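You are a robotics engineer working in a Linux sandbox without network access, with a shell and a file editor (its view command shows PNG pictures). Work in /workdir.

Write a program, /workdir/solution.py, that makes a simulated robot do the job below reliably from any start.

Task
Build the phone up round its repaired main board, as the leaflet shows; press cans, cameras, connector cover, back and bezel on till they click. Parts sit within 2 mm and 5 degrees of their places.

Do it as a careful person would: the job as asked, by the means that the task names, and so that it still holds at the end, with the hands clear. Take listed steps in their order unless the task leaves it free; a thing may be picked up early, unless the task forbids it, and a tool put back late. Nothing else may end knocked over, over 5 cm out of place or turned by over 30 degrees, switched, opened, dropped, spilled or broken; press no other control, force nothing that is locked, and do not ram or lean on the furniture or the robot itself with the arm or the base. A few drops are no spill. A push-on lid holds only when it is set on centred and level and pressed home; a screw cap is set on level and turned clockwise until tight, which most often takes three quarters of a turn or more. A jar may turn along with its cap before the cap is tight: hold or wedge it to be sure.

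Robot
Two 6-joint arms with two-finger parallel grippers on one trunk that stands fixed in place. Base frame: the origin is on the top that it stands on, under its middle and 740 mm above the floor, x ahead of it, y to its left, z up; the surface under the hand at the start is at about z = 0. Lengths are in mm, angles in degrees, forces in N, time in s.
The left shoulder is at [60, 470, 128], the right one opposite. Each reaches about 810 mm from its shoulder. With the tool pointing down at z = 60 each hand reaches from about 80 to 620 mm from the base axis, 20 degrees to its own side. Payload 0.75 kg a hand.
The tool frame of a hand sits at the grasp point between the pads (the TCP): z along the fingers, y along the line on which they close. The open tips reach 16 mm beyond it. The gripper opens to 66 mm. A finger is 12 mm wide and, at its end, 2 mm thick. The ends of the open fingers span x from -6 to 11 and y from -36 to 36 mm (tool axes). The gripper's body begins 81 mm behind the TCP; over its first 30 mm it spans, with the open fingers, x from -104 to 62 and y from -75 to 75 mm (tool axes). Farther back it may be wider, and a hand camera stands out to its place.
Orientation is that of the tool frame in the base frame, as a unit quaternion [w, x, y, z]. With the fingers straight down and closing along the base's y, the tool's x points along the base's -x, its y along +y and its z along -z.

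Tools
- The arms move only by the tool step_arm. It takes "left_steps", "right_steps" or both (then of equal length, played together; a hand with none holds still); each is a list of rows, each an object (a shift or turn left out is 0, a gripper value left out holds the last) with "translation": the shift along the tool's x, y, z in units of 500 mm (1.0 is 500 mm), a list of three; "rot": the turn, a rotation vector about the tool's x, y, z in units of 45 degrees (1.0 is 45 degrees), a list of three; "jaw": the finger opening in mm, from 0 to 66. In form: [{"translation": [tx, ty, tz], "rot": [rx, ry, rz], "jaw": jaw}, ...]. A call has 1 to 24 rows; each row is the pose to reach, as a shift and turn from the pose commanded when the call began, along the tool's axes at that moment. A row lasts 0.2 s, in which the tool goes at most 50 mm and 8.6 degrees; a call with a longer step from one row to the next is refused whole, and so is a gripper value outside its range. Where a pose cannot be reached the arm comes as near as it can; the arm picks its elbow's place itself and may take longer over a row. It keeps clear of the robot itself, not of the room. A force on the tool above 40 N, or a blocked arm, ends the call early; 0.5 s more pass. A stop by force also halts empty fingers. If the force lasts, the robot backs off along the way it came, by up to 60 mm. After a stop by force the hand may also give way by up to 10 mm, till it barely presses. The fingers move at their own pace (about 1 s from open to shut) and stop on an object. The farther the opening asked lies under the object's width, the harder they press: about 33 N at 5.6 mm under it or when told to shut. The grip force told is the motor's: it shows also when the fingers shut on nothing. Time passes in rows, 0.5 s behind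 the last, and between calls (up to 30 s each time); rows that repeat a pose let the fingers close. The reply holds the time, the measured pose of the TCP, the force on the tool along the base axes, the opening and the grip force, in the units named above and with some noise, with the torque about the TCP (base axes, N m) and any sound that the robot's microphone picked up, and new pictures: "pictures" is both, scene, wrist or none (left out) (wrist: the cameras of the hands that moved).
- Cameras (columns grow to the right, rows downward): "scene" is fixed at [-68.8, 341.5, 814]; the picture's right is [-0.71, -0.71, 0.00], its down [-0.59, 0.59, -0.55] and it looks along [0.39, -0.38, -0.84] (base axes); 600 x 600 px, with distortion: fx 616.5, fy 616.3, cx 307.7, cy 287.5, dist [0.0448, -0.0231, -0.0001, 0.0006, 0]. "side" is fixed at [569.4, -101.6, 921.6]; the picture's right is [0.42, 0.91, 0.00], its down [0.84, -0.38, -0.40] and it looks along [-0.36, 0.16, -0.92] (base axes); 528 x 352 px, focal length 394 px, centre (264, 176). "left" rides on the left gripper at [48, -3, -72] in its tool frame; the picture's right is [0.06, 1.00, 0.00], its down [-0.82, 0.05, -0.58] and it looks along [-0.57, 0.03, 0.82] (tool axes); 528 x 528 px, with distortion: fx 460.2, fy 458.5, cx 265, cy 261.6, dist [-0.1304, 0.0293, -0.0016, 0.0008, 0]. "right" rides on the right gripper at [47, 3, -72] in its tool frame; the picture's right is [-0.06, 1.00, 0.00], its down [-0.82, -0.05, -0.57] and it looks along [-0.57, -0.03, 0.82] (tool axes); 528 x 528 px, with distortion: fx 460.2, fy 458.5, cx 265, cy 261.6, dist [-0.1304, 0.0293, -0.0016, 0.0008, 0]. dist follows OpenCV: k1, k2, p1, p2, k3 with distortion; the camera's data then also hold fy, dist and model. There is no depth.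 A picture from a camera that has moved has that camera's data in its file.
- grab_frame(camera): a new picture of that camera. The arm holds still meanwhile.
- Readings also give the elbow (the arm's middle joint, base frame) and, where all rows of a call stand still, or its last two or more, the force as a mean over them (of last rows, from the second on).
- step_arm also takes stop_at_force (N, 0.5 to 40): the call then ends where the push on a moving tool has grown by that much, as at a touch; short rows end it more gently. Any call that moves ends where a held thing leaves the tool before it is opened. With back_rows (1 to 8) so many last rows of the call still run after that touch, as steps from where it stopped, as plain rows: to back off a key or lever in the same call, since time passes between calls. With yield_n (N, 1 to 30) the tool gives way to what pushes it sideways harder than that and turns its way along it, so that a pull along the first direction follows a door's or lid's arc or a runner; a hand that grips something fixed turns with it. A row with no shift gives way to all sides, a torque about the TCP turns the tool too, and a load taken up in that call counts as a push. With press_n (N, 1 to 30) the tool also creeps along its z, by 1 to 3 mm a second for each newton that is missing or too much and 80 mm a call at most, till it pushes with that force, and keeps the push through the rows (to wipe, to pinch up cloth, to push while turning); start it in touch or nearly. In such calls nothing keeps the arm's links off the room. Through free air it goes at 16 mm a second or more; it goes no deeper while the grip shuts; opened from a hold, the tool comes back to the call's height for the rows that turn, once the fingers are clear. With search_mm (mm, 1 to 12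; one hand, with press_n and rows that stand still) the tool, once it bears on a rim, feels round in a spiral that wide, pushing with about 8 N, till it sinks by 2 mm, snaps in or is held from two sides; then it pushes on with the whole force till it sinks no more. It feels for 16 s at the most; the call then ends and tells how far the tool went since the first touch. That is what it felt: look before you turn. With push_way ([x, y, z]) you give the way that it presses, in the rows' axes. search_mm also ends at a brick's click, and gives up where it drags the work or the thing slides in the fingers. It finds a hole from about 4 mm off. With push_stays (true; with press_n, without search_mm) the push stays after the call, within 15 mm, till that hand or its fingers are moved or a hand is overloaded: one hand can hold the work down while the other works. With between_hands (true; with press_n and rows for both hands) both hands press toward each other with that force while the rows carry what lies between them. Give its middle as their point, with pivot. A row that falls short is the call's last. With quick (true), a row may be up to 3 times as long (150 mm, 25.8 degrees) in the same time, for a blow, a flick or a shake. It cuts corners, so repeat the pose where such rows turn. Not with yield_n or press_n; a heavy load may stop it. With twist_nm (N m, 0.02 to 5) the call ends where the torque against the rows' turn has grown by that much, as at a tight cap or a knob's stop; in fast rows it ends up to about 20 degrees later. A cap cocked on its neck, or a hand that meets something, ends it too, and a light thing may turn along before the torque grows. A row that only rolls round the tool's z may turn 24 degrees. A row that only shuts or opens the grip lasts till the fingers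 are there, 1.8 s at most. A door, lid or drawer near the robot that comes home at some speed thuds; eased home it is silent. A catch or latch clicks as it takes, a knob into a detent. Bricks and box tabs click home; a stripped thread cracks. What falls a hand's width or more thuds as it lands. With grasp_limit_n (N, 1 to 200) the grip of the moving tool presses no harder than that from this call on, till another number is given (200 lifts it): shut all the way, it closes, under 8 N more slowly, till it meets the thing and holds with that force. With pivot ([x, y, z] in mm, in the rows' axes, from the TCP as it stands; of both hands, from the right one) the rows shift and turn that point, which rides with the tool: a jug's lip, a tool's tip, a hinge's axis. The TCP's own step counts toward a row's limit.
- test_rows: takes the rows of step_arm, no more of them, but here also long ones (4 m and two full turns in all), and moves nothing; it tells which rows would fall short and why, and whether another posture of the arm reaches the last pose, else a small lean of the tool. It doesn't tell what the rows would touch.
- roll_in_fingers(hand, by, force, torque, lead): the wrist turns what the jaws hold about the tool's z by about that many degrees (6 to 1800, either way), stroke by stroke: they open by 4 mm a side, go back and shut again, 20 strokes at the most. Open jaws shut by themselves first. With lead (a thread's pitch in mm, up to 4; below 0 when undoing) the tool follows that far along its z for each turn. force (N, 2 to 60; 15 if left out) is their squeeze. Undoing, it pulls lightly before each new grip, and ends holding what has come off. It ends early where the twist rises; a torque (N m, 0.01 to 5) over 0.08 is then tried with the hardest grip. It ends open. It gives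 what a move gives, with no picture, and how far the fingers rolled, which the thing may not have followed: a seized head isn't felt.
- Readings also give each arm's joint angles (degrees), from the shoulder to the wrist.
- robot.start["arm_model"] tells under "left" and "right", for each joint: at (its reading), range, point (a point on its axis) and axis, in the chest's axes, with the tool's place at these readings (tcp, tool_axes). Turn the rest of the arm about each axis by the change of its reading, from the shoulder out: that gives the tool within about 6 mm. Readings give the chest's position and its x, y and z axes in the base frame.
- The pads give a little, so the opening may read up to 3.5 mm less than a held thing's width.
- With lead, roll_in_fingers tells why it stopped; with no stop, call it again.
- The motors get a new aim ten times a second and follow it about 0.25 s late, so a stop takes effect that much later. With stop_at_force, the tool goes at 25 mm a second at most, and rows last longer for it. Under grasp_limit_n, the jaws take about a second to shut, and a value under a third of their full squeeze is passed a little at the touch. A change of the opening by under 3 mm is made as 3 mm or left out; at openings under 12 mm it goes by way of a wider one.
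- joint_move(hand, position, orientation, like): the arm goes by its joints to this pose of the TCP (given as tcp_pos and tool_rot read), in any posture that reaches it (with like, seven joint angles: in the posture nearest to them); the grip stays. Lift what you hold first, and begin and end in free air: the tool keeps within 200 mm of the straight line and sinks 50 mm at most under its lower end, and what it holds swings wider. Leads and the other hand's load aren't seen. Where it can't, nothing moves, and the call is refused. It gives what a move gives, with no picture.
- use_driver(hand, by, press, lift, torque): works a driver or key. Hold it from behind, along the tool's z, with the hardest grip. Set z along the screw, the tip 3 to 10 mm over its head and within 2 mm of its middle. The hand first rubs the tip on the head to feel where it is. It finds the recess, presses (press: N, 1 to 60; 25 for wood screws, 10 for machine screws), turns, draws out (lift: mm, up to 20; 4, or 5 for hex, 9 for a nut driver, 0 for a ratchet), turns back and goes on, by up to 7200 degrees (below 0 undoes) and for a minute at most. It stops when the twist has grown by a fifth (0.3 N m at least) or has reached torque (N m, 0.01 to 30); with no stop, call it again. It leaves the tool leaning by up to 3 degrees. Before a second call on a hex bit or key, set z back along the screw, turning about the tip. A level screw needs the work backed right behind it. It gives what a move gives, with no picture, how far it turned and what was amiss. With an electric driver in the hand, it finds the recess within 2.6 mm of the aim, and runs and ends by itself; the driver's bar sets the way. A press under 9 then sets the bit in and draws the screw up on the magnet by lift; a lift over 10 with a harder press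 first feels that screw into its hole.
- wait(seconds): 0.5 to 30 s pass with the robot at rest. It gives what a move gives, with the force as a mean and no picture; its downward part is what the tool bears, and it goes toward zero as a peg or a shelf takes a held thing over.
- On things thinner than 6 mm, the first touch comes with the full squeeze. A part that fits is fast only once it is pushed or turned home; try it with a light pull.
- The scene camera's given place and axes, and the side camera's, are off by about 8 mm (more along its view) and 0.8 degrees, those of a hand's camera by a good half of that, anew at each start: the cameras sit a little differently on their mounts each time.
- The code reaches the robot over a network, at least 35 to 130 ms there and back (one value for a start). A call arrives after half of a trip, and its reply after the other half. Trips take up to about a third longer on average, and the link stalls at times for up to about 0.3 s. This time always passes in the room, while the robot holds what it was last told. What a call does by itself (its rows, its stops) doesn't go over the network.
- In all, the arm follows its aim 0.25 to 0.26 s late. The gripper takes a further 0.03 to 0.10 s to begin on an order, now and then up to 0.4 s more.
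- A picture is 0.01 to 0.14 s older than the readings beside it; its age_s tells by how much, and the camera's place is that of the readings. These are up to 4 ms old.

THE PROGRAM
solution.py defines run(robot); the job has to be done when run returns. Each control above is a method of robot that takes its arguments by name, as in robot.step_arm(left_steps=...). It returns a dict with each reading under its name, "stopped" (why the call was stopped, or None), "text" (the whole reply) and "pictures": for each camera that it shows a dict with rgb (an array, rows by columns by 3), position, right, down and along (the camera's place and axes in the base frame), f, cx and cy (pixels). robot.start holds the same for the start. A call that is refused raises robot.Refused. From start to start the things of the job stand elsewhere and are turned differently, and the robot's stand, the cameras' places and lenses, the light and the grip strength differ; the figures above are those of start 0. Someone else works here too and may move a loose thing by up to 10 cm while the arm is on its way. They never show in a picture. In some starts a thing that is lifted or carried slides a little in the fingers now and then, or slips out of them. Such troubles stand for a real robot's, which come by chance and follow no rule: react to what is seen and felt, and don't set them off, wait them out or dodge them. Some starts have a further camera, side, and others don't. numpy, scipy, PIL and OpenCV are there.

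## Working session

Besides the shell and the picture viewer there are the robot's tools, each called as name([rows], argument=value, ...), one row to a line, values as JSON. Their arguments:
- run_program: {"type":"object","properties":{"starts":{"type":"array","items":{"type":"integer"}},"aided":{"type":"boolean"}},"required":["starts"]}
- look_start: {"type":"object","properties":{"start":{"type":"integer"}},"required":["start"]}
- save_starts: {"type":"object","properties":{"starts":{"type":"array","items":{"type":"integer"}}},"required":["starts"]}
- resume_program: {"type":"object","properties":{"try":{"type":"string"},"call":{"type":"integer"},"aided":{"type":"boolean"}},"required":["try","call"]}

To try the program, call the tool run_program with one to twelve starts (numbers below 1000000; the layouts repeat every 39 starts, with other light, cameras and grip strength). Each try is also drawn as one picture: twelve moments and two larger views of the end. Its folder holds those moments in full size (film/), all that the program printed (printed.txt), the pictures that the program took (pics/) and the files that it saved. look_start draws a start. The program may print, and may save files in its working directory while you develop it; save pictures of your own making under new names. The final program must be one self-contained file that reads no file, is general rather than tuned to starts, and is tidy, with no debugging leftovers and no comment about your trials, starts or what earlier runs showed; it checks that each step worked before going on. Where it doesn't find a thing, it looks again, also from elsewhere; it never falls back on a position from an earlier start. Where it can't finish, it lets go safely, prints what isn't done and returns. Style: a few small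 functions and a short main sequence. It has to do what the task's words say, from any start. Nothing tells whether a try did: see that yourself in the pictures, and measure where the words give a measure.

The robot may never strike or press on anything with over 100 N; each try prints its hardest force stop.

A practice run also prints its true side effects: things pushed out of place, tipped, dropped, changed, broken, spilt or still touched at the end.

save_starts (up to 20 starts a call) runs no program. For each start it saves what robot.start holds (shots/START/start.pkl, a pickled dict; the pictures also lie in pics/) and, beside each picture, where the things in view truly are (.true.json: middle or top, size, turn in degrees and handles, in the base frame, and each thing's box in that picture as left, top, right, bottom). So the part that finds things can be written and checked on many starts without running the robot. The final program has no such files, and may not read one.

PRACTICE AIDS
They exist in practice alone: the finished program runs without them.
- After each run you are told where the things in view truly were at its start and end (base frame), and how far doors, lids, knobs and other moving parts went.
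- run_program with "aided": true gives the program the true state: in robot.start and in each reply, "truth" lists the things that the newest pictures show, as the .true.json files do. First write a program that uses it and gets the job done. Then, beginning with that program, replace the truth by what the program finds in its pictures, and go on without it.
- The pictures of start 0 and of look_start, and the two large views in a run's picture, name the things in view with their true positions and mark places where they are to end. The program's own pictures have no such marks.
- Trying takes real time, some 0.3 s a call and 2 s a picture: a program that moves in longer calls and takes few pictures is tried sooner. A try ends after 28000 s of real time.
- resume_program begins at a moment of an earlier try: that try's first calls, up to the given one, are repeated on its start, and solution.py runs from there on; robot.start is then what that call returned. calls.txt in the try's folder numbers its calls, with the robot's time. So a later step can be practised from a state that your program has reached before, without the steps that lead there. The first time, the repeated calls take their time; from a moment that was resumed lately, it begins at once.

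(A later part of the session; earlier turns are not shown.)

```bash
cd /workdir && cat src/80_main.py && cat mk.sh && cat dev/e26.py dev/e38.py
```

```text
# ---------------------------------------------------------------- the job


def offset(world, part):
    """How far the part is from its seat."""
    return untwist(inv(pose(part.seat)) @ world.at(part.name, part.host))


def seated(world, part):
    """Whether the part lies in its place, or so that a push will take it there."""
    off = offset(world, part)
    if part.slides:
        return (np.abs(off) < (20, 2, 2, 10, 10, 10)).all()
    shift, proud = norm(off[:2]), off[2] + np.abs(twist(off)[2, :2]) @ (part.body.half - 1)
    return shift < 1.6 and shift + proud < part.leeway and abs(off[5]) < part.askew


def flush(world, part):
    """Whether the part is a thin plate that lies flat on the phone, near its seat."""
    off = offset(world, part)
    return part.body.tops.max() < 1.2 and off[2] > -.8 and (np.abs(off) < (15, 15, 4, 6, 6, 12)).all()


def hidden(world, part):
    """Whether the carrier is so far in its slot that its card no longer shows."""
    return part.slides and seated(world, part) and offset(world, part)[0] < 10


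def done(bench, part):
    return part.name in bench.fast if part.clicks or part.slides else seated(bench.world, part)


def fetch(bench, part):
    """Pick the part up and bring it to its seat, or first to its rest for a better grip."""
    arm, grip, (host, seat) = choose_grip(bench, part)
    ground = bench.under(part.name)
    bench.use(arm)
    pick(bench, part, grip)
    rise(arm, 28)
    bench.look(*ground)
    if part.slides and host == part.host:
        slide_in(bench, part)
    else:
        place(bench, part, host, seat)


def next_step(bench, part, taken):
    """The first step that suits the part's place, unless it has just failed three times running."""
    world = bench.world
    if part.slides:
        return push_in if seated(world, part) else fetch
    off = np.abs(offset(world, part))
    near = part.clicks and (off < (2.5, 2.5, 4, 8, 8, 30)).all()
    steps = {press: seated(world, part), square: near and flush(world, part), drag: flush(world, part),
             spin: near and off[5] > part.askew}
    return next((step for step, suits in steps.items() if suits and taken[-3:] != [step] * 3), fetch)


def free_hand(bench, part):
    """Get clear of the work, and lay the part down if the hand still has it."""
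    world, arm, name = bench.world, bench.arm, part.name
    taken, last = world.parent[name] == arm.tips, world.at(name)
    if not taken and arm.opening > 3:
        arm.grip(arm.opening + 4)
    arm.withdraw()
    if taken and arm.opening < arm.held - 4:
        world.put(name, None, last, np.zeros(6))
    elif taken:
        host, seat = part.rest if arm.side == part.side else part.home
        world.loosen(name, (.5, .5, 1, 3, 3, 2))
        bench.recheck(bench.under(host)[0])
        place(bench, part, host, seat)
    arm.grip(WIDE)


def recover(bench, part):
    """Free the hand and see anew where things are."""
    free_hand(bench, part)
    bench.recheck("jig")
    bench.world.loosen("frame", (.7, .7, 0, 0, 0, .7))
    for _ in bench.vantages(bench.world.at("frame")[:3, 3] + (0, 0, 25), 190):
        if "frame" not in bench.look("jig", "frame") and part.name != "back":  # which may lie on it and hide it
            bench.world.loosen("frame", (2, 2, 2, 1.5, 1.5, 2))
    if part.name not in bench.fast and not hidden(bench.world, part):
        bench.use(bench.arms[part.side])
        bench.recheck(part.side + " mat")
        find(bench, part)


def install(bench, part):
    taken, astray = [], False
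    for _ in range(16):
        try:
            if astray:
                recover(bench, part)
            astray = False
            if not done(bench, part):
                taken.append(next_step(bench, part, taken))
                taken[-1](bench, part)
            if done(bench, part):
                return
        except (Trouble, bench.robot.Refused) as trouble:
            print(f"{part.name}: {trouble}")
            astray = True
    free_hand(bench, part)
    raise Hopeless(f"the {part.name} would not go in")


def run(robot):
    bench, todo = Bench(robot), list(PARTS)
    try:
        bench.get_to_know()
        while todo:
            install(bench, todo[0])
            todo.pop(0)
        print("The phone is built up.")
    except (Trouble, Hopeless, robot.Refused) as reason:
        print(f"Not done, as {reason}:", ", ".join(part.name for part in todo))
    with suppress(Trouble, robot.Refused):
        bench.arm.park()
#!/bin/bash
cd /workdir; cat src/[0-8]*.py dev/log.py dev/$1.py > solution.py; python3 -m py_compile solution.py && echo built
run=quiet(run)
PARTS=PARTS[10:13]
_ck=Bench.check
def _ck2(self,name,spread):
    try: _ck(self,name,spread)
    finally:
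        if name=='SIM carrier' and self.world.parent[name]=='frame': print('sim %.1f share %.2f n %d'%(offset(self.world,PARTS[-1])[0],LOOKS[-1]['share'],0),end='; ')
Bench.check=_ck2
_lg=let_go
def let_go(b,part,host,seat): _lg(b,part,host,seat); print(part.name,offset(b.world,part))
run=quiet(run)
```

```bash
cd /workdir && cat src/00_head.py src/10_geom.py src/30_vision.py
```

```text
"""Builds the phone up part by part, with the hand cameras guiding every pick and every placing."""
import re
from contextlib import contextmanager, suppress
from dataclasses import dataclass
from itertools import product

import cv2
import numpy as np
from numpy.linalg import inv, norm, solve
from scipy import fft
from scipy.linalg import block_diag
from scipy.optimize import linprog
from scipy.spatial.transform import Rotation


class Trouble(Exception):
    """A step did not work."""


class Hopeless(Exception):
    """Trying again will not help."""


# ---------------------------------------------------------------- geometry (mm, degrees)


def turn(axis, degrees):
    return cv2.Rodrigues(np.radians(degrees) * np.eye(3)["xyz".index(axis)])[0]


def pose(xyz=(0, 0, 0), rot=np.eye(3)):
    T = np.eye(4)
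    T[:3, :3], T[:3, 3] = rot, xyz
    return T


def flat(x=0, y=0, z=0, yaw=0):
    return pose((x, y, z), turn("z", yaw))


def twist(v):
    """The pose of a shift and a rotation vector."""
    return pose(v[:3], cv2.Rodrigues(np.radians(v[3:]))[0])


def untwist(T):
    return np.r_[T[:3, 3], Rotation.from_matrix(T[:3, :3]).as_rotvec(degrees=True)]


def adjoint(T):
    """Turns a small twist of frame T into the same twist in T's parent."""
    A = block_diag(T[:3, :3], T[:3, :3])
    A[:3, 3:] = np.radians(np.cross(T[:3, 3], T[:3, :3].T).T)
    return A


def carry(T, points):
    return np.asarray(points) @ T[:3, :3].T + T[:3, 3]


def unit(v):
    return v / (norm(v, axis=-1, keepdims=True) + 1e-9)


def yaw_of(T):
    return np.degrees(np.arctan2(T[1, 0], T[0, 0]))


def tilt_of(T):
    return np.degrees(np.arccos(min(T[2, 2], 1)))


def level(T):
    """This pose, laid flat on the table."""
    return flat(*T[:2, 3], 0, yaw_of(T))


class World:
    """A tree of frames, with a Kalman filter over the errors of all their poses."""

    def __init__(self):
        self.parent, self.nominal, self.error, self.slot = {}, {}, {}, {}
        self.cov = np.zeros((0, 0))

    def put(self, name, parent, T, spread):
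        if name not in self.slot:
            self.slot[name] = slice(len(self.cov), len(self.cov) + 6)
            self.cov = np.pad(self.cov, (0, 6))
        self.parent[name], self.nominal[name], self.error[name] = parent, T, np.eye(4)
        self.cov[self.slot[name]] = self.cov[:, self.slot[name]] = 0
        self.loosen(name, spread)

    def move(self, name, parent, spread):
        """Hang a frame on another parent, where it is now."""
        change = np.eye(len(self.cov))
        change[self.slot[name]] = self.lever(name, parent)
        self.cov = change @ self.cov @ change.T
        self.nominal[name], self.error[name], self.parent[name] = self.at(name, parent), np.eye(4), parent
        self.loosen(name, spread)

    def loosen(self, name, spread):
        self.cov[self.slot[name], self.slot[name]] += np.diag(np.square(spread))

    def chain(self, name):
        """Each frame from the root down to this one, with its pose in the base frame."""
        if name is None:
            return [(None, np.eye(4))]
        above = self.chain(self.parent[name])
        return above + [(name, above[-1][1] @ self.nominal[name] @ self.error[name])]

    def at(self, name, within=None):
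        return inv(self.chain(within)[-1][1]) @ self.chain(name)[-1][1]

    def lever(self, name, within):
        """How the errors of all frames twist one frame as seen from another."""
        H, back = np.zeros((6, len(self.cov))), inv(self.at(name))
        for end, sign in (name, 1), (within, -1):
            for frame, T in self.chain(end)[1:]:
                H[:, self.slot[frame]] += sign * adjoint(back @ T)
        return H

    def doubt(self, name, within):
        H = self.lever(name, within)
        return H @ self.cov @ H.T + 1e-6 * np.eye(6)

    def correct(self, name, within, fit):
        """Take in where a picture showed one frame within another."""
        total = np.zeros(len(self.cov))
        for _ in range(3):
            H, miss = self.lever(name, within), untwist(inv(fit.pose) @ self.at(name, within))
            gain = self.cov @ H.T @ inv(np.eye(6) + fit.information @ H @ self.cov @ H.T)
            step = gain @ (fit.pull - fit.information @ (miss - H @ total)) - total
            total += step
            for frame, slot in self.slot.items():
                self.error[frame] = self.error[frame] @ twist(step[slot])
        self.cov -= gain @ fit.information @ H @ self.cov
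        self.cov = (self.cov + self.cov.T) / 2


# ---------------------------------------------------------------- seeing

EDGE_NOISE = 1.2  # pixels
PLAN_CELL = 3


def outline(x, y, w, h, r, spacing):
    """Points round a rounded rectangle, and the outward normals there."""
    points, normals = [], []
    for k, (u, v) in enumerate([(1, 1), (-1, 1), (-1, -1), (1, -1)]):
        corner = np.array([u * (w / 2 - r), v * (h / 2 - r)])
        n = int(np.ceil(r * 1.57 / spacing))
        a = np.pi / 2 * (k + (np.arange(n) + .5) / max(n, 1))
        arc = np.c_[np.cos(a), np.sin(a)]
        out = np.array([(0, 1), (-1, 0), (0, -1), (1, 0)][k])
        length = (h if k % 2 else w) - 2 * r
        n = int(round(length / spacing))
        along = np.outer((np.arange(n) + .5) / max(n, 1) * length, (-out[1], out[0]))
        points += [corner + r * arc, corner + r * out + along]
        normals += [arc, np.tile(out, (n, 1))]
    return np.vstack(points) + (x, y), np.vstack(normals)


class Body:
    """A rigid thing as a height map of rounded rectangles, each painted over the ones before."""
    CELL = .1

    def __init__(self, bottom, shapes):
        self.bottom, self.shapes = bottom, shapes
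        self.tops = np.array([-np.inf] + [s[5] for s in shapes])
        self.colours = np.array([(0, 0, 0)] + [s[6] for s in shapes], float)
        self.metal = np.array([False] + [s[6] in METALS for s in shapes])
        self.flank = np.array([1] + [np.nan if s[6] == TIN else .8 for s in shapes])  # tin sides mirror the ground
        self.half = np.max([np.abs(s[:2]) + np.array(s[2:4]) / 2 for s in shapes], 0) + 1
        self.map = np.zeros((2 * self.half / self.CELL).astype(int)[::-1], np.uint8)
        for k, shape in enumerate(shapes, 1):
            rim = (outline(*shape[:5], self.CELL)[0] + self.half) / self.CELL
            cv2.fillConvexPoly(self.map, rim.astype(np.int32), k)
        self.levels = np.unique(np.r_[self.tops[1:], np.arange(bottom, self.tops.max(), .3)])[::-1]
        self.points, self.tangents = map(np.vstack, zip(*map(self.edges, range(len(shapes)))))

    def at(self, xy):
        cell = ((xy + self.half) / self.CELL).astype(int)
        return self.map[cell[..., 1].clip(0, len(self.map) - 1), cell[..., 0].clip(0, self.map.shape[1] - 1)]

    def edges(self, k):
        """Points on the upper and lower edges of one shape, with the edges' directions."""
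        shape = self.shapes[k]
        size = max(shape[2:4])
        xy, out = outline(*shape[:5], np.clip(size / 40, min(size / 8, .7), 3))
        inner, outer = self.at(xy - .2 * out), self.at(xy + .2 * out)
        high = np.maximum(self.tops[inner], self.tops[outer])
        low = np.minimum(self.tops[inner], self.tops[outer]).clip(self.bottom)
        own = (inner == k + 1) & (outer <= k)
        step = own & (high - low > .3)
        tangent = np.c_[-out[:, 1], out[:, 0], 0 * high]
        return np.r_[np.c_[xy, high][own], np.c_[xy, low][step]], np.r_[tangent[own], tangent[step]]

    def cast(self, T, rays, gleam):
        """Depth and colour where the camera's rays meet this body, whose pose in the camera is T."""
        eye, rays = inv(T)[:3, 3], rays @ T[:3, :3]
        depth, colour = np.full(len(rays), np.inf), np.zeros((len(rays), 3))
        t = (self.levels - eye[2]) / np.minimum(rays[:, 2:], -1e-3)
        ends = eye[:2] + t[:, [0, -1], None] * rays[:, None, :2]
        near = np.flatnonzero(((ends.min(1) < self.half) & (ends.max(1) > -self.half)).all(1) & (t[:, 0] > 0))
        shape = self.at(eye[:2] + t[near, :, None] * rays[near, None, :2])
        inside = self.tops[shape] >= self.levels
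        hit = np.flatnonzero(inside.any(1))
        level = inside[hit].argmax(1)
        shape = shape[hit, level]
        on_flank = self.tops[shape] > self.levels[level]
        shade = np.where(on_flank, self.flank[shape], np.where(self.metal[shape], gleam, 1))
        depth[near[hit]], colour[near[hit]] = t[near[hit], level], self.colours[shape] * shade[:, None]
        return depth, colour.clip(0, 250)


class View:
    """One picture. A scene is a list of bodies, each with its pose in the camera."""

    def __init__(self, picture):
        self.rgb = cv2.GaussianBlur(picture["rgb"].astype(np.float32), (0, 0), .7)
        self.f = np.array([picture["f"], picture.get("fy", picture["f"])])
        self.centre = np.array([picture["cx"], picture["cy"]])
        self.dist = picture.get("dist", np.zeros(5))
        axes = np.array([picture["right"], picture["down"], picture["along"]]).T
        self.given = pose(picture["position"], Rotation.from_matrix(axes).as_matrix())
        self.clear = np.zeros(self.rgb.shape[:2], np.uint8)
        self.clear[4:-4, 4:-4] = 1

    def pixels(self, points):
        k1, k2, p1, p2, k3 = self.dist
        x, y = np.moveaxis(points[..., :2] / np.maximum(points[..., 2:], 1e-3), -1, 0).clip(-1.2, 1.2)
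        r = x * x + y * y
        radial = 1 + r * (k1 + r * (k2 + r * k3))
        return np.stack([x * radial + 2 * p1 * x * y + p2 * (r + 2 * x * x),
                         y * radial + 2 * p2 * x * y + p1 * (r + 2 * y * y)], -1) * self.f + self.centre

    def sample(self, uv, blur=0):
        image = cv2.GaussianBlur(self.rgb, (0, 0), blur) if blur else self.rgb
        return cv2.remap(image, uv.astype(np.float32), None, cv2.INTER_LINEAR)

    def shows(self, uv):
        return self.clear[uv[..., 1].clip(0, len(self.clear) - 1).astype(int),
                          uv[..., 0].clip(0, self.clear.shape[1] - 1).astype(int)] > 0

    def edges(self, body, T, scene, gleam):
        """The edge points of a body that should show in a scene, with the change of colour at each."""
        points, tangents = carry(T, body.points), body.tangents @ T[:3, :3].T
        shown = self.shows(self.pixels(points))
        points, aside = points[shown], self.aside(points[shown], tangents[shown])
        rays = np.r_[points + 1.3 * aside, points - 1.3 * aside] / np.tile(points[:, 2:], (2, 1))
        depth, colour = np.full(len(rays), np.inf), np.tile(np.array(TABLE, float), (len(rays), 1))
        for other, P in scene:
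            d, c = other.cast(P, rays, gleam)
            colour[d < depth], depth = c[d < depth], np.minimum(d, depth)
        ahead, behind = colour.reshape(2, -1, 3)
        contrast = norm(unit(ahead) - unit(behind), axis=1) + np.abs(np.log(ahead.sum(1) / behind.sum(1)))
        good = (norm(ahead - behind, axis=1) > 22) & (contrast > .25)
        good &= np.abs(depth.reshape(2, -1).min(0) - points[:, 2]) < 1 + points[:, 2] / 150
        return Edges(self, T, points[good], aside[good], (ahead - behind)[good])

    def aside(self, points, tangents):
        """A step of one pixel across each edge."""
        return unit(np.cross(points, tangents)) * points[:, 2:] / self.f[0]

    def spot(self, camera, pattern, middle, reach):
        """Poses at which a pattern may lie flat within reach of a point, each with its score."""
        filled = np.where(self.clear[..., None], self.rgb, np.median(self.rgb[::4, ::4], (0, 1))).astype(np.float32)
        filled = tints(cv2.GaussianBlur(filled, (0, 0), .4 * PLAN_CELL * self.f[0] / norm(camera[:3, 3] - middle)))
        spread, finds = int(reach / PLAN_CELL), []
        grid = lattice(np.array(pattern.shape[1::-1]) + 2 * spread, PLAN_CELL)
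        for yaw in np.arange(-180, 180, 5):
            uv = self.pixels(carry(np.float32(inv(camera) @ flat(*middle, yaw)), grid))
            plan = cv2.remap(filled, np.float32(uv), None, cv2.INTER_LINEAR, borderMode=cv2.BORDER_REPLICATE)
            _, best, _, cell = cv2.minMaxLoc(cv2.matchTemplate(plan, pattern, cv2.TM_CCOEFF_NORMED))
            finds.append((best, flat(*middle, yaw) @ flat(*(np.array(cell) - spread) * PLAN_CELL)))
        return [b for a, b, c in zip(finds[-1:] + finds, finds, finds[1:] + finds) if b[0] >= max(a[0], c[0])]


def ranked(scored):
    return sorted(scored, key=lambda pair: -pair[0])


def best_of(scored):
    return ranked(scored)[0][1]


def tints(rgb):
    """Brightness and two colour differences, which a change of light shifts but hardly stretches."""
    return np.log(rgb + 15) @ np.float32([[.1, .1, .1], [-1, 1, 0], [-.5, -.5, 1]]).T


def lattice(size, scale):
    x, y = ((np.arange(n) - (n - 1) / 2) * scale for n in size)
    return np.float32(np.dstack([*np.meshgrid(x, y), np.zeros(size[::-1])]))


def plan_of(things):
    """Bodies at their poses on the table, seen from straight above; the first is the largest."""
    size = (2 * (things[0][0].half + 5) / PLAN_CELL).astype(int)
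    grid = lattice(3 * size, PLAN_CELL / 3)
    image = np.tile(np.float32(TABLE), (*grid.shape[:2], 1))
    for body, T in things:
        shape = body.at(carry(inv(T), grid)[..., :2])
        image[shape > 0] = body.colours[shape[shape > 0]]
    return tints(cv2.resize(cv2.GaussianBlur(image, (0, 0), 1.5), size, interpolation=cv2.INTER_AREA))


class Edges:
    """Edge points of one thing, in its own frame, to be matched to a picture."""

    def __init__(self, view, T, points, aside, change):
        self.view, self.change = view, change
        self.points, self.aside = carry(inv(T), points), aside @ T[:3, :3]

    def project(self, T):
        """Places and normals in the picture, and how a twist of pose T shifts each edge along its normal."""
        def pixels(P):
            return self.view.pixels(carry(P, self.points))
        uv = pixels(T)
        normals = unit(self.view.pixels(carry(T, self.points + self.aside)) - uv)
        return uv, normals, np.stack([((pixels(T @ twist(e / 100)) - uv) * normals).sum(1) * 100
                                      for e in np.eye(6)], 1)

    def offsets(self, uv, normals, reach):
        """How far along its normal each edge truly lies, and a weight for that."""
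        line = uv[:, None] + np.arange(-reach - 1, reach + 1.1, .5)[:, None] * normals[:, None]
        value = (self.view.sample(line) * unit(self.change)[:, None]).sum(2)
        slope = (value[:, 2:] - value[:, :-2]) * self.view.shows(line[:, 1:-1])
        steps = np.arange(-reach, reach + .1, .5)
        before, middle, after = slope[:, :-2], slope[:, 1:-1], slope[:, 2:]
        peaks = np.where((middle > before) & (middle >= after) & (before * after != 0), middle, 0)
        best = (np.sqrt(peaks.clip(0)) * np.exp(-(steps / reach) ** 2 / 2)).argmax(1)
        a, b, c, peak = (x[np.arange(len(uv)), best] for x in (before, middle, after, peaks))
        fine = .25 * (a - c) / np.minimum(a - 2 * b + c, -1e-6)
        return steps[best] + fine.clip(-.3, .3), ((peak - 2) / 6).clip(0, 1)

    def scores(self, T, moves, blur):
        """For each twist of pose T, how well the colours on both sides of the edges match."""
        some = np.linspace(0, len(self.points) - 1, min(len(self.points), 150)).astype(int)
        points, aside, change = self.points[some], self.aside[some] * blur, self.change[some]
        turned = T[:3, :3] @ Rotation.from_rotvec(moves[:, 3:], degrees=True).as_matrix()
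        uv = self.view.pixels(np.float32(np.r_[points + aside, points - aside]) @ np.float32(turned).mT
                              + np.float32(carry(T, moves[:, None, :3])))
        ahead, behind = np.split(self.view.sample(uv, blur / 2), 2, axis=1)
        along = ((ahead - behind) * unit(change)).sum(2)
        across = norm(ahead - behind - along[..., None] * unit(change), axis=2)
        seen = np.logical_and(*np.split(self.view.shows(uv), 2, axis=1))
        return (np.tanh(2 * (along - across * (along > 0)) / norm(change, axis=1).clip(40)) * seen).mean(1)

    def search(self, T, doubt):
        """Coarse to fine, the twists of pose T that are worth refining."""
        random, J = np.random.default_rng(0), self.project(T)[2]
        scatter = np.sqrt(((J @ doubt) * J).sum(1).mean())
        if scatter < 1.2:
            return []

        def draw(cov, count):
            return random.normal(size=(count, 6)) @ np.linalg.cholesky(cov).T
        blur = np.clip(scatter / 3, 1.5, 7)
        moves = 1.3 * draw(doubt, int(np.clip(30 * scatter ** 2, 200, 3000)))
        for _ in range(2 if scatter < 4 else 5):
            odds = self.scores(T, moves, blur) - .002 * ((moves @ inv(doubt)) * moves).sum(1)
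            best = moves[np.argsort(-odds)[:16]]
            near = inv(inv(doubt) + 6 * J.T @ J / len(J) / blur ** 2)
            moves, blur = np.r_[best, np.repeat(best, 20, 0) + draw(near, 320)], max(1.5, blur * .7)
        return best[[0, 3, 9]]

    def align(self, T, doubt, move, reaches):
        """Refine a twist of pose T by least squares."""
        prior = inv(doubt)
        for reach in reaches:
            uv, normals, J = self.project(T @ twist(move))
            (offset, weight), step = self.offsets(uv, normals, reach), np.zeros(6)
            noise = EDGE_NOISE ** 2 * max(1, len(uv) / 150)
            for _ in range(4):
                miss = offset - J @ step
                w = weight / (1 + (4 * miss / reach) ** 2) ** 2 / noise
                information = J.T @ (J * w[:, None])
                step = solve(information + prior, J.T @ (w * offset) - prior @ move)
            move = move + step
        met = (weight > .1) * np.exp(-(miss / 1.2) ** 2)
        share = met.sum() / max(self.view.shows(uv).sum(), .6 * len(uv))
        return Fit(T @ twist(move), share, move, information, prior @ move)

    def fit(self, T, doubt):
        if len(self.points) < 12:
            return Fit(T, np.nan)
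        fits = [self.align(T, doubt, move, (4, 3, 2)) for move in (np.zeros(6), *self.search(T, doubt))]
        best = max(fits, key=lambda fit: fit.share - .002 * fit.move @ fit.pull)
        return self.align(T, doubt, best.move, (2, 2))


@dataclass
class Fit:
    """A pose in a picture, the share of edges that met there, and how firmly and which way they pull on it."""
    pose: np.ndarray
    share: float
    move: np.ndarray = None
    information: np.ndarray = None
    pull: np.ndarray = None
```

```bash
cd /workdir && cat src/35_models.py src/40_kin.py src/50_arm.py
```

```text
# ---------------------------------------------------------------- the kit (mm; y runs to the phone's top)

TABLE, MAT, PINK, WHITE = (90, 115, 95), (200, 195, 180), (185, 112, 122), (232, 230, 222)
STEEL, SHINY, TIN, FLOOR = (140, 140, 142), (185, 183, 178), (140, 140, 135), (92, 96, 100)
DARK, BLACK, GREY, LENS = (42, 42, 42), (22, 22, 22), (80, 80, 82), (30, 35, 65)
BLUE, NAVY, TEAL, CYAN = (45, 60, 175), (35, 58, 90), (40, 80, 88), (50, 138, 143)
GOLD, ORANGE, RED, GREEN = (190, 140, 40), (205, 125, 40), (200, 45, 50), (85, 130, 95)
METALS = STEEL, SHINY, TIN, GOLD
GLEAMS = 1, 1.35, 1.8  # how much brighter metal may look, where it mirrors the light
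BOTH = (-1, 1)


def box(w, h, top, colour, x=0, y=0, r=0):
    return x, y, w, h, r, top, colour


def disc(d, top, colour, x=0, y=0):
    return x, y, d, d, d / 2, top, colour


JIG = Body(0, [
    box(111.7, 195.7, 8, STEEL, r=8), box(51, 128, 22, BLACK),
    *[disc(7.2, 9.8, SHINY, 46 * u, 86 * v) for u in BOTH for v in BOTH],
    *[box(7, 13.5, 24.7, BLUE, 36.2 * u, y, .8) for u in BOTH for y in (62, -12)],
    *[box(35.5, 9.2, 26.2, BLUE, 0, 79.2 * v, .8) for v in BOTH]])
FRAME = Body(22.5, [
    box(63.5, 147.3, 31.4, TEAL, r=5.4), box(57.5, 141.3, 25.1, FLOOR, r=3.3),
    *[box(21.8, 9, 27.3, DARK, 18 * u, 66.2) for u in BOTH], box(57.5, 1.5, 27.3, DARK, y=61.9),
    *[box(57.5, 1.5, top, DARK, y=y) for y, top in ((20.8, 30.3), (-33.7, 30.2), (-50.5, 27.3))],
    *[box(1.4, 54.5, 30.3, DARK, 28.2 * u, -6.45) for u in BOTH], box(1.5, 20, 27.3, DARK, -5.25, -60.7),
    disc(14.3, 26.4, DARK, -17, -42.1), disc(10.5, 25.1, FLOOR, -17, -42.1),
    box(22.6, 15.3, 27.7, SHINY, 16.3, -42.2)])
SHAPES = {
    "main board": [
        box(56.7, 38, 1.5, NAVY, r=2), box(7.1, 11.2, 4.7, GREY, 21.5, 12.5, .5),
        box(15, 15, 1.9, SHINY, -19, 8.9), box(13.2, 13.2, 1.6, NAVY, -19, 8.9),
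        box(12.5, 12.5, 1.9, SHINY, -19, -8.1), box(10.7, 10.7, 1.6, NAVY, -19, -8.1),
        box(6.4, 2.2, 1.8, GOLD, -19, 8.9), box(5.1, 2.2, 1.8, GOLD, -19, -8.1),
        box(17.9, 20, 2.1, SHINY, 1, 5), box(15.6, 17.6, 2, DARK, 1, 5),
        box(9.9, 11.9, 2.1, SHINY, 20, -4), box(7.6, 9.6, 2, DARK, 20, -4),
        box(17.8, 4.9, 2.1, GOLD, 1, -13.5), box(15.6, 2.6, 2, DARK, 1, -13.5)],
    "large can": [box(19.9, 22, 2.4, TIN), *[disc(1, 2.4, DARK, 5 * u, 6 * v) for u in BOTH for v in BOTH]],
    "small can": [box(11.8, 14, 2.4, TIN), disc(1, 2.4, DARK)],
    "large camera": [box(12.4, 12.4, 3.6, DARK), box(12.2, 12.2, 3.8, TIN), disc(9.4, 4.1, DARK)],
    "small camera": [box(10, 10, 3.3, DARK), box(9.8, 9.8, 3.5, GOLD), disc(7.5, 3.9, DARK)],
    "connector cover": [box(20, 6.9, 2.2, ORANGE)],
    "coin motor": [disc(9.7, 3.5, TIN), disc(7.1, 3.6, RED)],
    "earpiece": [box(12.7, 6.8, 3.8, SHINY), box(9.5, 3.5, 3.9, DARK)],
    "charging board": [box(32.5, 18.7, .9, GREEN, r=2.2), box(8.5, 6.8, 3.5, SHINY, -11, -5.2, 1),
                       box(11.1, 4, 1.2, DARK, 7, 4.1)],
    "loudspeaker": [box(21.9, 18.5, 4.7, DARK, r=2.8), box(15.1, 11.2, 4.9, TIN), box(11, 7, 5, GREY)],
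    "battery": [box(53, 51.5, 4.1, WHITE, r=1.5), box(52.7, 7.7, 4.1, GOLD, y=21.6)],
    "coil plate": [box(53.7, 51.8, .7, DARK, r=1), disc(43.6, .9, ORANGE), disc(19.7, .9, DARK)],
    "SIM carrier": [box(23.2, 13, 1.4, TIN, -1, r=2), box(12.4, 9, 1.5, WHITE, -1), box(7.9, 6.3, 1.5, GOLD, -1.6),
                    box(2.4, 14.9, 2.2, TEAL, 11.3)],
    "back": [box(60.3, 144.4, 1, CYAN, r=5), disc(8.8, 1, DARK, -19, 50.3), disc(7, 1, DARK, -19, 33.3)],
    "bezel": [box(16.8, 32.9, 2.1, BLACK, r=2.6), disc(12.2, 2.4, TIN, y=8.5), disc(9.7, 2.4, LENS, y=8.5),
              disc(9, 2.4, TIN, y=-8.5), disc(6.5, 2.4, LENS, y=-8.5)]}
# Per hand: the width of its mat, and for each part its place on the mat and the size of its rest.
RESTS = {
    "left": (169.9, {
        "main board": (-35, -85, 41, 18), "earpiece": (48, 35, 7.8, 15.8), "coin motor": (45, -85, 15.9, 6.8),
        "loudspeaker": (-40, 90, 27.9, 9.9), "charging board": (30, 90, 39.9, 9.9),
        "large can": (-45, -20, 27.9, 10.8), "small can": (0, -20, 19.8, 7.9),
        "connector cover": (48, -20, 8.8, 15.8), "large camera": (-45, 35, 17.8, 7.8),
        "small camera": (0, 35, 15.8, 6.8)}),
    "right": (189.9, {
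        "back": (45, -30, 30, 100), "battery": (-50, -80, 31, 31), "coil plate": (-50, 0, 31, 31),
        "SIM carrier": (-62, 85, 14.8, 21.8), "bezel": (10, 90, 8.9, 39.8)})}
REST_TOP = 13
MATS = {side: Body(0, [box(width, 249.9, 5, MAT, r=6.3),
                       *[box(w, h, REST_TOP, PINK, x, y, .5) for x, y, w, h in rests.values()]])
        for side, (width, rests) in RESTS.items()}
BODIES = {name: Body(0, shapes) for name, shapes in SHAPES.items()}


# ---------------------------------------------------------------- the arms

UPPER_ARM, FOREARM, HAND, CRANK = 305.9, 300, 199.8, 11.3
WIDE = 66.
SIGN = {"left": -1, "right": 1}
FLANGE = turn("y", 90)
DOWN = turn("y", 180)
LOWEST, HIGHEST = np.array([-170, -60, 21, -170, 8, -170]), np.array([170, 68, 165, 170, 123, 170])
STIFFNESS = np.array([250, 265, 227, 80, 80, 40])  # N m a radian
OFFSETS = [(.2, .2, 1.2), (.2, .7, .2), (.2, 1.5, .2), (3, .2, .2), (.2, 2.5, .2), (.2, .2, 3)]


def links(side, q):
    s = SIGN[side]
    return [pose((60, -470 * s, 128), turn("z", s * q[0])), pose(rot=turn("y", q[1] + CRANK - 90)),
            pose((UPPER_ARM, 0, 0), turn("y", q[2] - CRANK)), pose((FOREARM, 0, 0), turn("x", s * q[3])),
            pose(rot=turn("y", q[4])), pose((HAND, 0, 0), turn("x", s * q[5]) @ FLANGE)]


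def forward(side, q):
    return np.linalg.multi_dot(links(side, q))


def backward(side, T):
    """The joint angles for a pose of the tool."""
    s = SIGN[side]
    wrist = carry(T, (0, 0, -HAND)) - (60, -470 * s, 128)
    span = min(norm(wrist), UPPER_ARM + FOREARM - .01)
    heading, bend, up = np.degrees([
        np.arctan2(wrist[1], wrist[0]),
        np.arccos((span ** 2 - UPPER_ARM ** 2 - FOREARM ** 2) / (2 * UPPER_ARM * FOREARM)),
        np.arcsin(unit(wrist)[2]) + np.arccos((UPPER_ARM ** 2 + span ** 2 - FOREARM ** 2) / (2 * UPPER_ARM * span))])
    hand = (turn("z", heading) @ turn("y", bend - up)).T @ T[:3, :3] @ FLANGE.T
    a, b, c = Rotation.from_matrix(hand).as_euler("XYX", degrees=True)
    return np.array([s * heading, 90 - CRANK - up, bend + CRANK, s * a, b, s * c])


def sag(q):
    """How far the arm's weight bends each joint."""
    upper, fore = np.sin(np.radians([q[1] + CRANK, q[1] + q[2]]))
    return np.array([0, 1.13 * upper + .8 * fore, .33 * fore, 0, .08, 0])


def band(q):
    """How far each joint's friction lets it trail its aim."""
    return np.array([.14, .45 + .45 * sag(q)[1], .33, .17, .28, .16])


# A finger's outline near its tip, from the middle of the tip's edge: far side, tip, near side.
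FINGER = np.array([[(-5.9, .2, -2.4), (-24.5, 5.4, -53)], [(3.4, 0, 0), (-3.4, -.1, 0)],
                   [(9.6, 12.25, -23.85), (5.3, 2.5, -1.9)]])
FINGER_HULL = np.array([(-5.6, -.6, .6), (5.5, -.6, .6), (5.5, 2.2, .6), (-30, 6, -64), (15.5, 23, -48),
                        (-30, 70, -64), (15.5, 70, -48)])
TIPS = pose((3, 0, 17.3))
FINE, IDLE = [0, 2, 4], [1, 3, 5]
PARKED = backward("left", pose((250, 380, 217), DOWN))


class Arm:
    """Moves the fingertips to true poses, by a model of the arm that the pictures keep correcting."""

    def __init__(self, robot, world, side):
        self.robot, self.world, self.side = robot, world, side
        self.shoulder = links(side, np.zeros(6))[0][:2, 3]
        self.joints = [f"{side} joint {k}" for k in range(6)]
        self.tool, self.tips, self.camera = f"{side} tool", f"{side} tips", f"{side} camera"
        world.put(side, None, np.eye(4), (2, 2, 2, .3, .3, .3))
        for joint, parent, offset in zip(self.joints, [side] + self.joints, OFFSETS):
            world.put(joint, parent, np.eye(4), (1, 1, 1, *offset))
        self.q, self.clicks = None, 0
        self.held = 0  # the opening at which the fingers last took a part
        self.take(robot.start)
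        self.aim, self.ordered, self.jaw = self.q, self.order(self.q), self.opening
        view = View(robot.start["pictures"][side])
        world.put(self.camera, self.tool, inv(forward(side, self.q)) @ view.given, (3.3, 3.3, 6, .4, .4, .4))
        world.put(self.tips, self.tool, TIPS, (1, .3, 1.5, .1, .2, .1))
        self.see_fingers(view)

    def note(self, tool):
        """Note a reading of the tool's pose."""
        q = backward(self.side, tool)
        moved, self.q = np.zeros(6) if self.q is None else np.abs(q - self.q), q
        for joint, link, offset, way in zip(self.joints, links(self.side, q), OFFSETS, moved):
            self.world.nominal[joint] = link
            self.world.loosen(joint, np.r_[0, 0, 0, np.greater(offset, .2) * .008 * way ** .5])
        self.world.put(self.tool, self.joints[-1], np.eye(4), (.1, .1, .1, .05, .05, .05))

    def take(self, reply):
        turned = Rotation.from_quat(reply[self.side + "_tool_rot"], scalar_first=True).as_matrix()
        self.note(pose(reply[self.side + "_tcp_pos"], turned))
        self.reply, self.opening = reply, reply[self.side + "_opening"]
        for sound in re.findall("snap|click|pop", " ".join(re.findall("heard.*", reply.get("text", "")))):
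            self.clicks += -1 if sound == "pop" else 1

    def picture(self):
        self.play([self.aim], pictures="wrist")
        return View(self.reply["pictures"][self.side])

    def see(self):
        """A picture from this hand, with the fingers blanked out."""
        view = self.picture()
        for hull in self.both(FINGER_HULL):
            uv = view.pixels(carry(self.world.at(self.tips, self.camera), hull))
            cv2.fillConvexPoly(view.clear, cv2.convexHull(uv.astype(np.int32)), 0)
        return view

    def both(self, points, opening=None):
        """Points of one finger, for both fingers."""
        moved = points + (0, (self.opening if opening is None else opening) / 2, 0)
        return np.array([moved, moved * (1, -1, 1)])

    def see_fingers(self, view):
        """Learn where the fingers are before the camera. Tells whether they stood out from the ground well enough."""
        T = self.world.at(self.tips, self.camera)
        one, other = carry(T, self.both(FINGER))
        start, end = np.r_[one, other[:, ::-1]].transpose(1, 0, 2)
        points = np.linspace(start, end, 14).reshape(-1, 3)
        aside = view.aside(points, np.tile(end - start, (14, 1)))
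        fit = Edges(view, T, points, aside, np.full(points.shape, 40.)).fit(T, self.world.doubt(self.tips, self.camera))
        if fit.share > .72:
            self.world.correct(self.tips, self.camera, fit)
        return fit.share > .72

    def reached(self, q):
        """Where the tips truly are at these joint readings."""
        T = self.world.at(self.side)
        for joint, link in zip(self.joints, links(self.side, q)):
            T = T @ link @ self.world.error[joint]
        return T @ self.world.at(self.tips, self.joints[-1])

    def angles(self, goal):
        """The joint readings at which the tips truly have this pose, or None if it is out of reach."""
        q = plain = backward(self.side, goal @ inv(TIPS))
        for _ in range(4):
            q = q + plain - backward(self.side, self.reached(q) @ inv(TIPS))
        good = (q > LOWEST).all() and (q < HIGHEST).all() and norm((self.reached(q) - goal)[:3, 3]) < .3
        return q if good else None

    def order(self, aim):
        """The pose to command for the joints to rest at these angles."""
        return forward(self.side, aim - sag(aim))

    def arrive(self, aim, reply):
        self.take(reply)
        self.aim = self.q if reply["stopped"] else aim
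        self.ordered = self.order(self.aim)
        if reply["stopped"]:
            raise Trouble(reply["stopped"].split(";")[0])

    def swing(self, aim):
        """Go to these joint angles through free air; this also fixes the pose from which later rows count."""
        T = self.order(aim)
        self.arrive(aim, self.robot.joint_move(
            hand=self.side, position=list(T[:3, 3]), like=list(np.insert(aim, 2, 0)),
            orientation=list(Rotation.from_matrix(T[:3, :3]).as_quat(scalar_first=True))))

    def play(self, stations, pace=20, **options):
        """Aim the joints at each set of angles in turn, in rows of at most pace mm."""
        path, jaw = [], float(min(self.jaw, WIDE))
        for start, end in zip([self.aim] + stations, stations):
            way = gap(forward(self.side, start), forward(self.side, end))
            path += list(np.linspace(start, end, int(max(norm(way[:3]) / pace, norm(way[3:]) / 7)) + 2)[1:])
        for aims in (path[k:k + 24] for k in range(0, len(path), 24)):
            steps = [untwist(inv(self.ordered) @ self.order(q)) for q in aims]
            rows = [{"translation": list(v[:3] / 500), "rot": list(v[3:] / 45), "jaw": jaw} for v in steps]
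            self.arrive(aims[-1], self.robot.step_arm(**{self.side + "_steps": rows}, **options))

    def must_reach(self, goal):
        q = self.angles(goal)
        if q is None:
            raise Trouble(f"the {self.side} hand cannot reach there")
        return q

    def lead(self, way, gain=6):
        """How far beyond its goal each joint is aimed, to get there against its friction."""
        return np.clip(gain * way, -.9 * band(self.q), .9 * band(self.q))

    def go(self, *goals, pace=10):
        """Move the tips in straight lines through these poses; they stop within a few millimetres of the last."""
        here, q, stations = self.world.at(self.tips), self.q, []
        for goal in goals:
            way = gap(here, goal)
            count = int(max(norm(way[:3]), 2 * norm(way[3:])) / 35) + 1
            for k in range(1, count + 1):
                before, q = q, self.must_reach(shifted(here, way * k / count))
                lead = self.lead((q - before) * count)
                stations += [before + lead, q + lead] if k == 1 else [q + lead]
            here = goal
        self.play(stations + [stations[-1], q], pace)

    def settle(self, goal, across=.25, height=.4, spin=.4, point=(0, 0, 0)):
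        """Ease the tips, or a point they carry, to a pose close by. One commanded orientation keeps the wrist quiet."""
        def missing():
            return carry(goal, point) - carry(self.world.at(self.tips), point)

        def near(slack):
            return norm(missing()[:2]) < across * slack and abs(missing()[2]) < height * slack

        for _ in range(6):
            if norm(missing()) < 3 and abs(gap(self.world.at(self.tips), goal)[5]) < spin:
                break
            self.go(goal, pace=5)
        rest, lever, even = self.aim, self.lever(), np.eye(6)[:, FINE]
        turns = lever[3:] @ (np.eye(6) - sag_slope(self.q))
        even[IDLE] = -solve(turns[:, IDLE], turns[:, FINE])
        for k in range(20):
            blocked = (np.abs(rest - self.q) > band(self.q) + .45)[FINE].any()
            if blocked or near(1 + max(k - 8, 0) / 6):
                break
            miss = missing()
            miss[2] -= np.clip(miss[2], -height / 2, height / 2)
            need = np.zeros(6)
            need[FINE] = solve(lever[:3, FINE], miss)
            rest = self.slack(rest + even @ (.6 * need[FINE]))
            self.play([self.slack(rest + even @ self.lead(need, 3)[FINE])] * 2)
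        self.aim = (rest + self.q) / 2 if blocked else rest

    def slack(self, aim):
        """This aim, with the shoulder's kept within its friction, as it would break loose with a jerk."""
        return np.r_[aim[0], np.clip(aim[1], *self.q[1] + np.array([-.6, .8]) * band(self.q)[1]), aim[2:]]

    def push(self, q, force):
        """Bend the joints so that the tips, which touch something at these readings, push on it with this force."""
        bend = np.degrees(force @ np.degrees(self.lever()[:3]) / 1000 / STIFFNESS)
        self.play([q + bend + self.lead(bend, 1)] * 2, 3)

    def rub(self, way):
        """Creep this way with the tips, bearing lightly on what lies under them."""
        q, start = self.q, self.world.at(self.tips)
        joints = np.eye(6)[:, FINE] @ inv(self.lever()[:3, FINE])
        moved, along, length = np.zeros(6), unit(way), norm(way)
        for ahead in np.arange(0, length + 8, 1.3):
            aside = moved[:2] - along * (moved[:2] @ along)
            self.push(q + joints @ np.r_[ahead * along - aside, moved[2]], np.array([0, 0, -5]))
            moved = gap(start, self.world.at(self.tips))
            if moved[:2] @ along > length:
                break

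    def roll(self, yaw):
        """Turn the tips about the vertical by the last joint alone."""
        need = np.eye(6)[5] * yaw / self.lever()[5, 5]
        self.play([np.r_[self.aim[:5], (self.q + need + self.lead(need))[5]]] * 2)

    def withdraw(self):
        """Rise clear of the work, whatever came before."""
        here = self.world.at(self.tips)
        inward = unit(self.shoulder - here[:2, 3])
        clear = flat(*inward * 15, max(80 - here[2, 3], 0)) @ here
        self.play([self.q + backward(self.side, goal @ inv(TIPS)) - backward(self.side, here @ inv(TIPS))
                   for goal in (flat(z=min(20, (clear - here)[2, 3])) @ here, clear)], 8)
        self.swing(self.aim)

    def park(self):
        if self.aim is not PARKED:
            self.withdraw()
            self.swing(PARKED)

    def lever(self):
        """How a degree of each joint moves the tips."""
        here = self.reached(self.q)
        return np.stack([gap(here, self.reached(self.q + e / 100)) * 100 for e in np.eye(6)], 1)

    def grip(self, jaw, rows=3, **options):
        self.jaw = jaw
        self.play([self.aim] * rows, **options)


def sag_slope(q):
    return np.stack([sag(q + e) - sag(q) for e in np.eye(6)], 1)


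def gap(here, there):
    """The shift and the turn from one pose to another, in the base's axes."""
    return np.r_[(there - here)[:3, 3], untwist(there @ inv(here))[3:]]


def shifted(here, way):
    """The pose that lies this gap away."""
    return pose(here[:3, 3] + way[:3], twist(way)[:3, :3] @ here[:3, :3])
```

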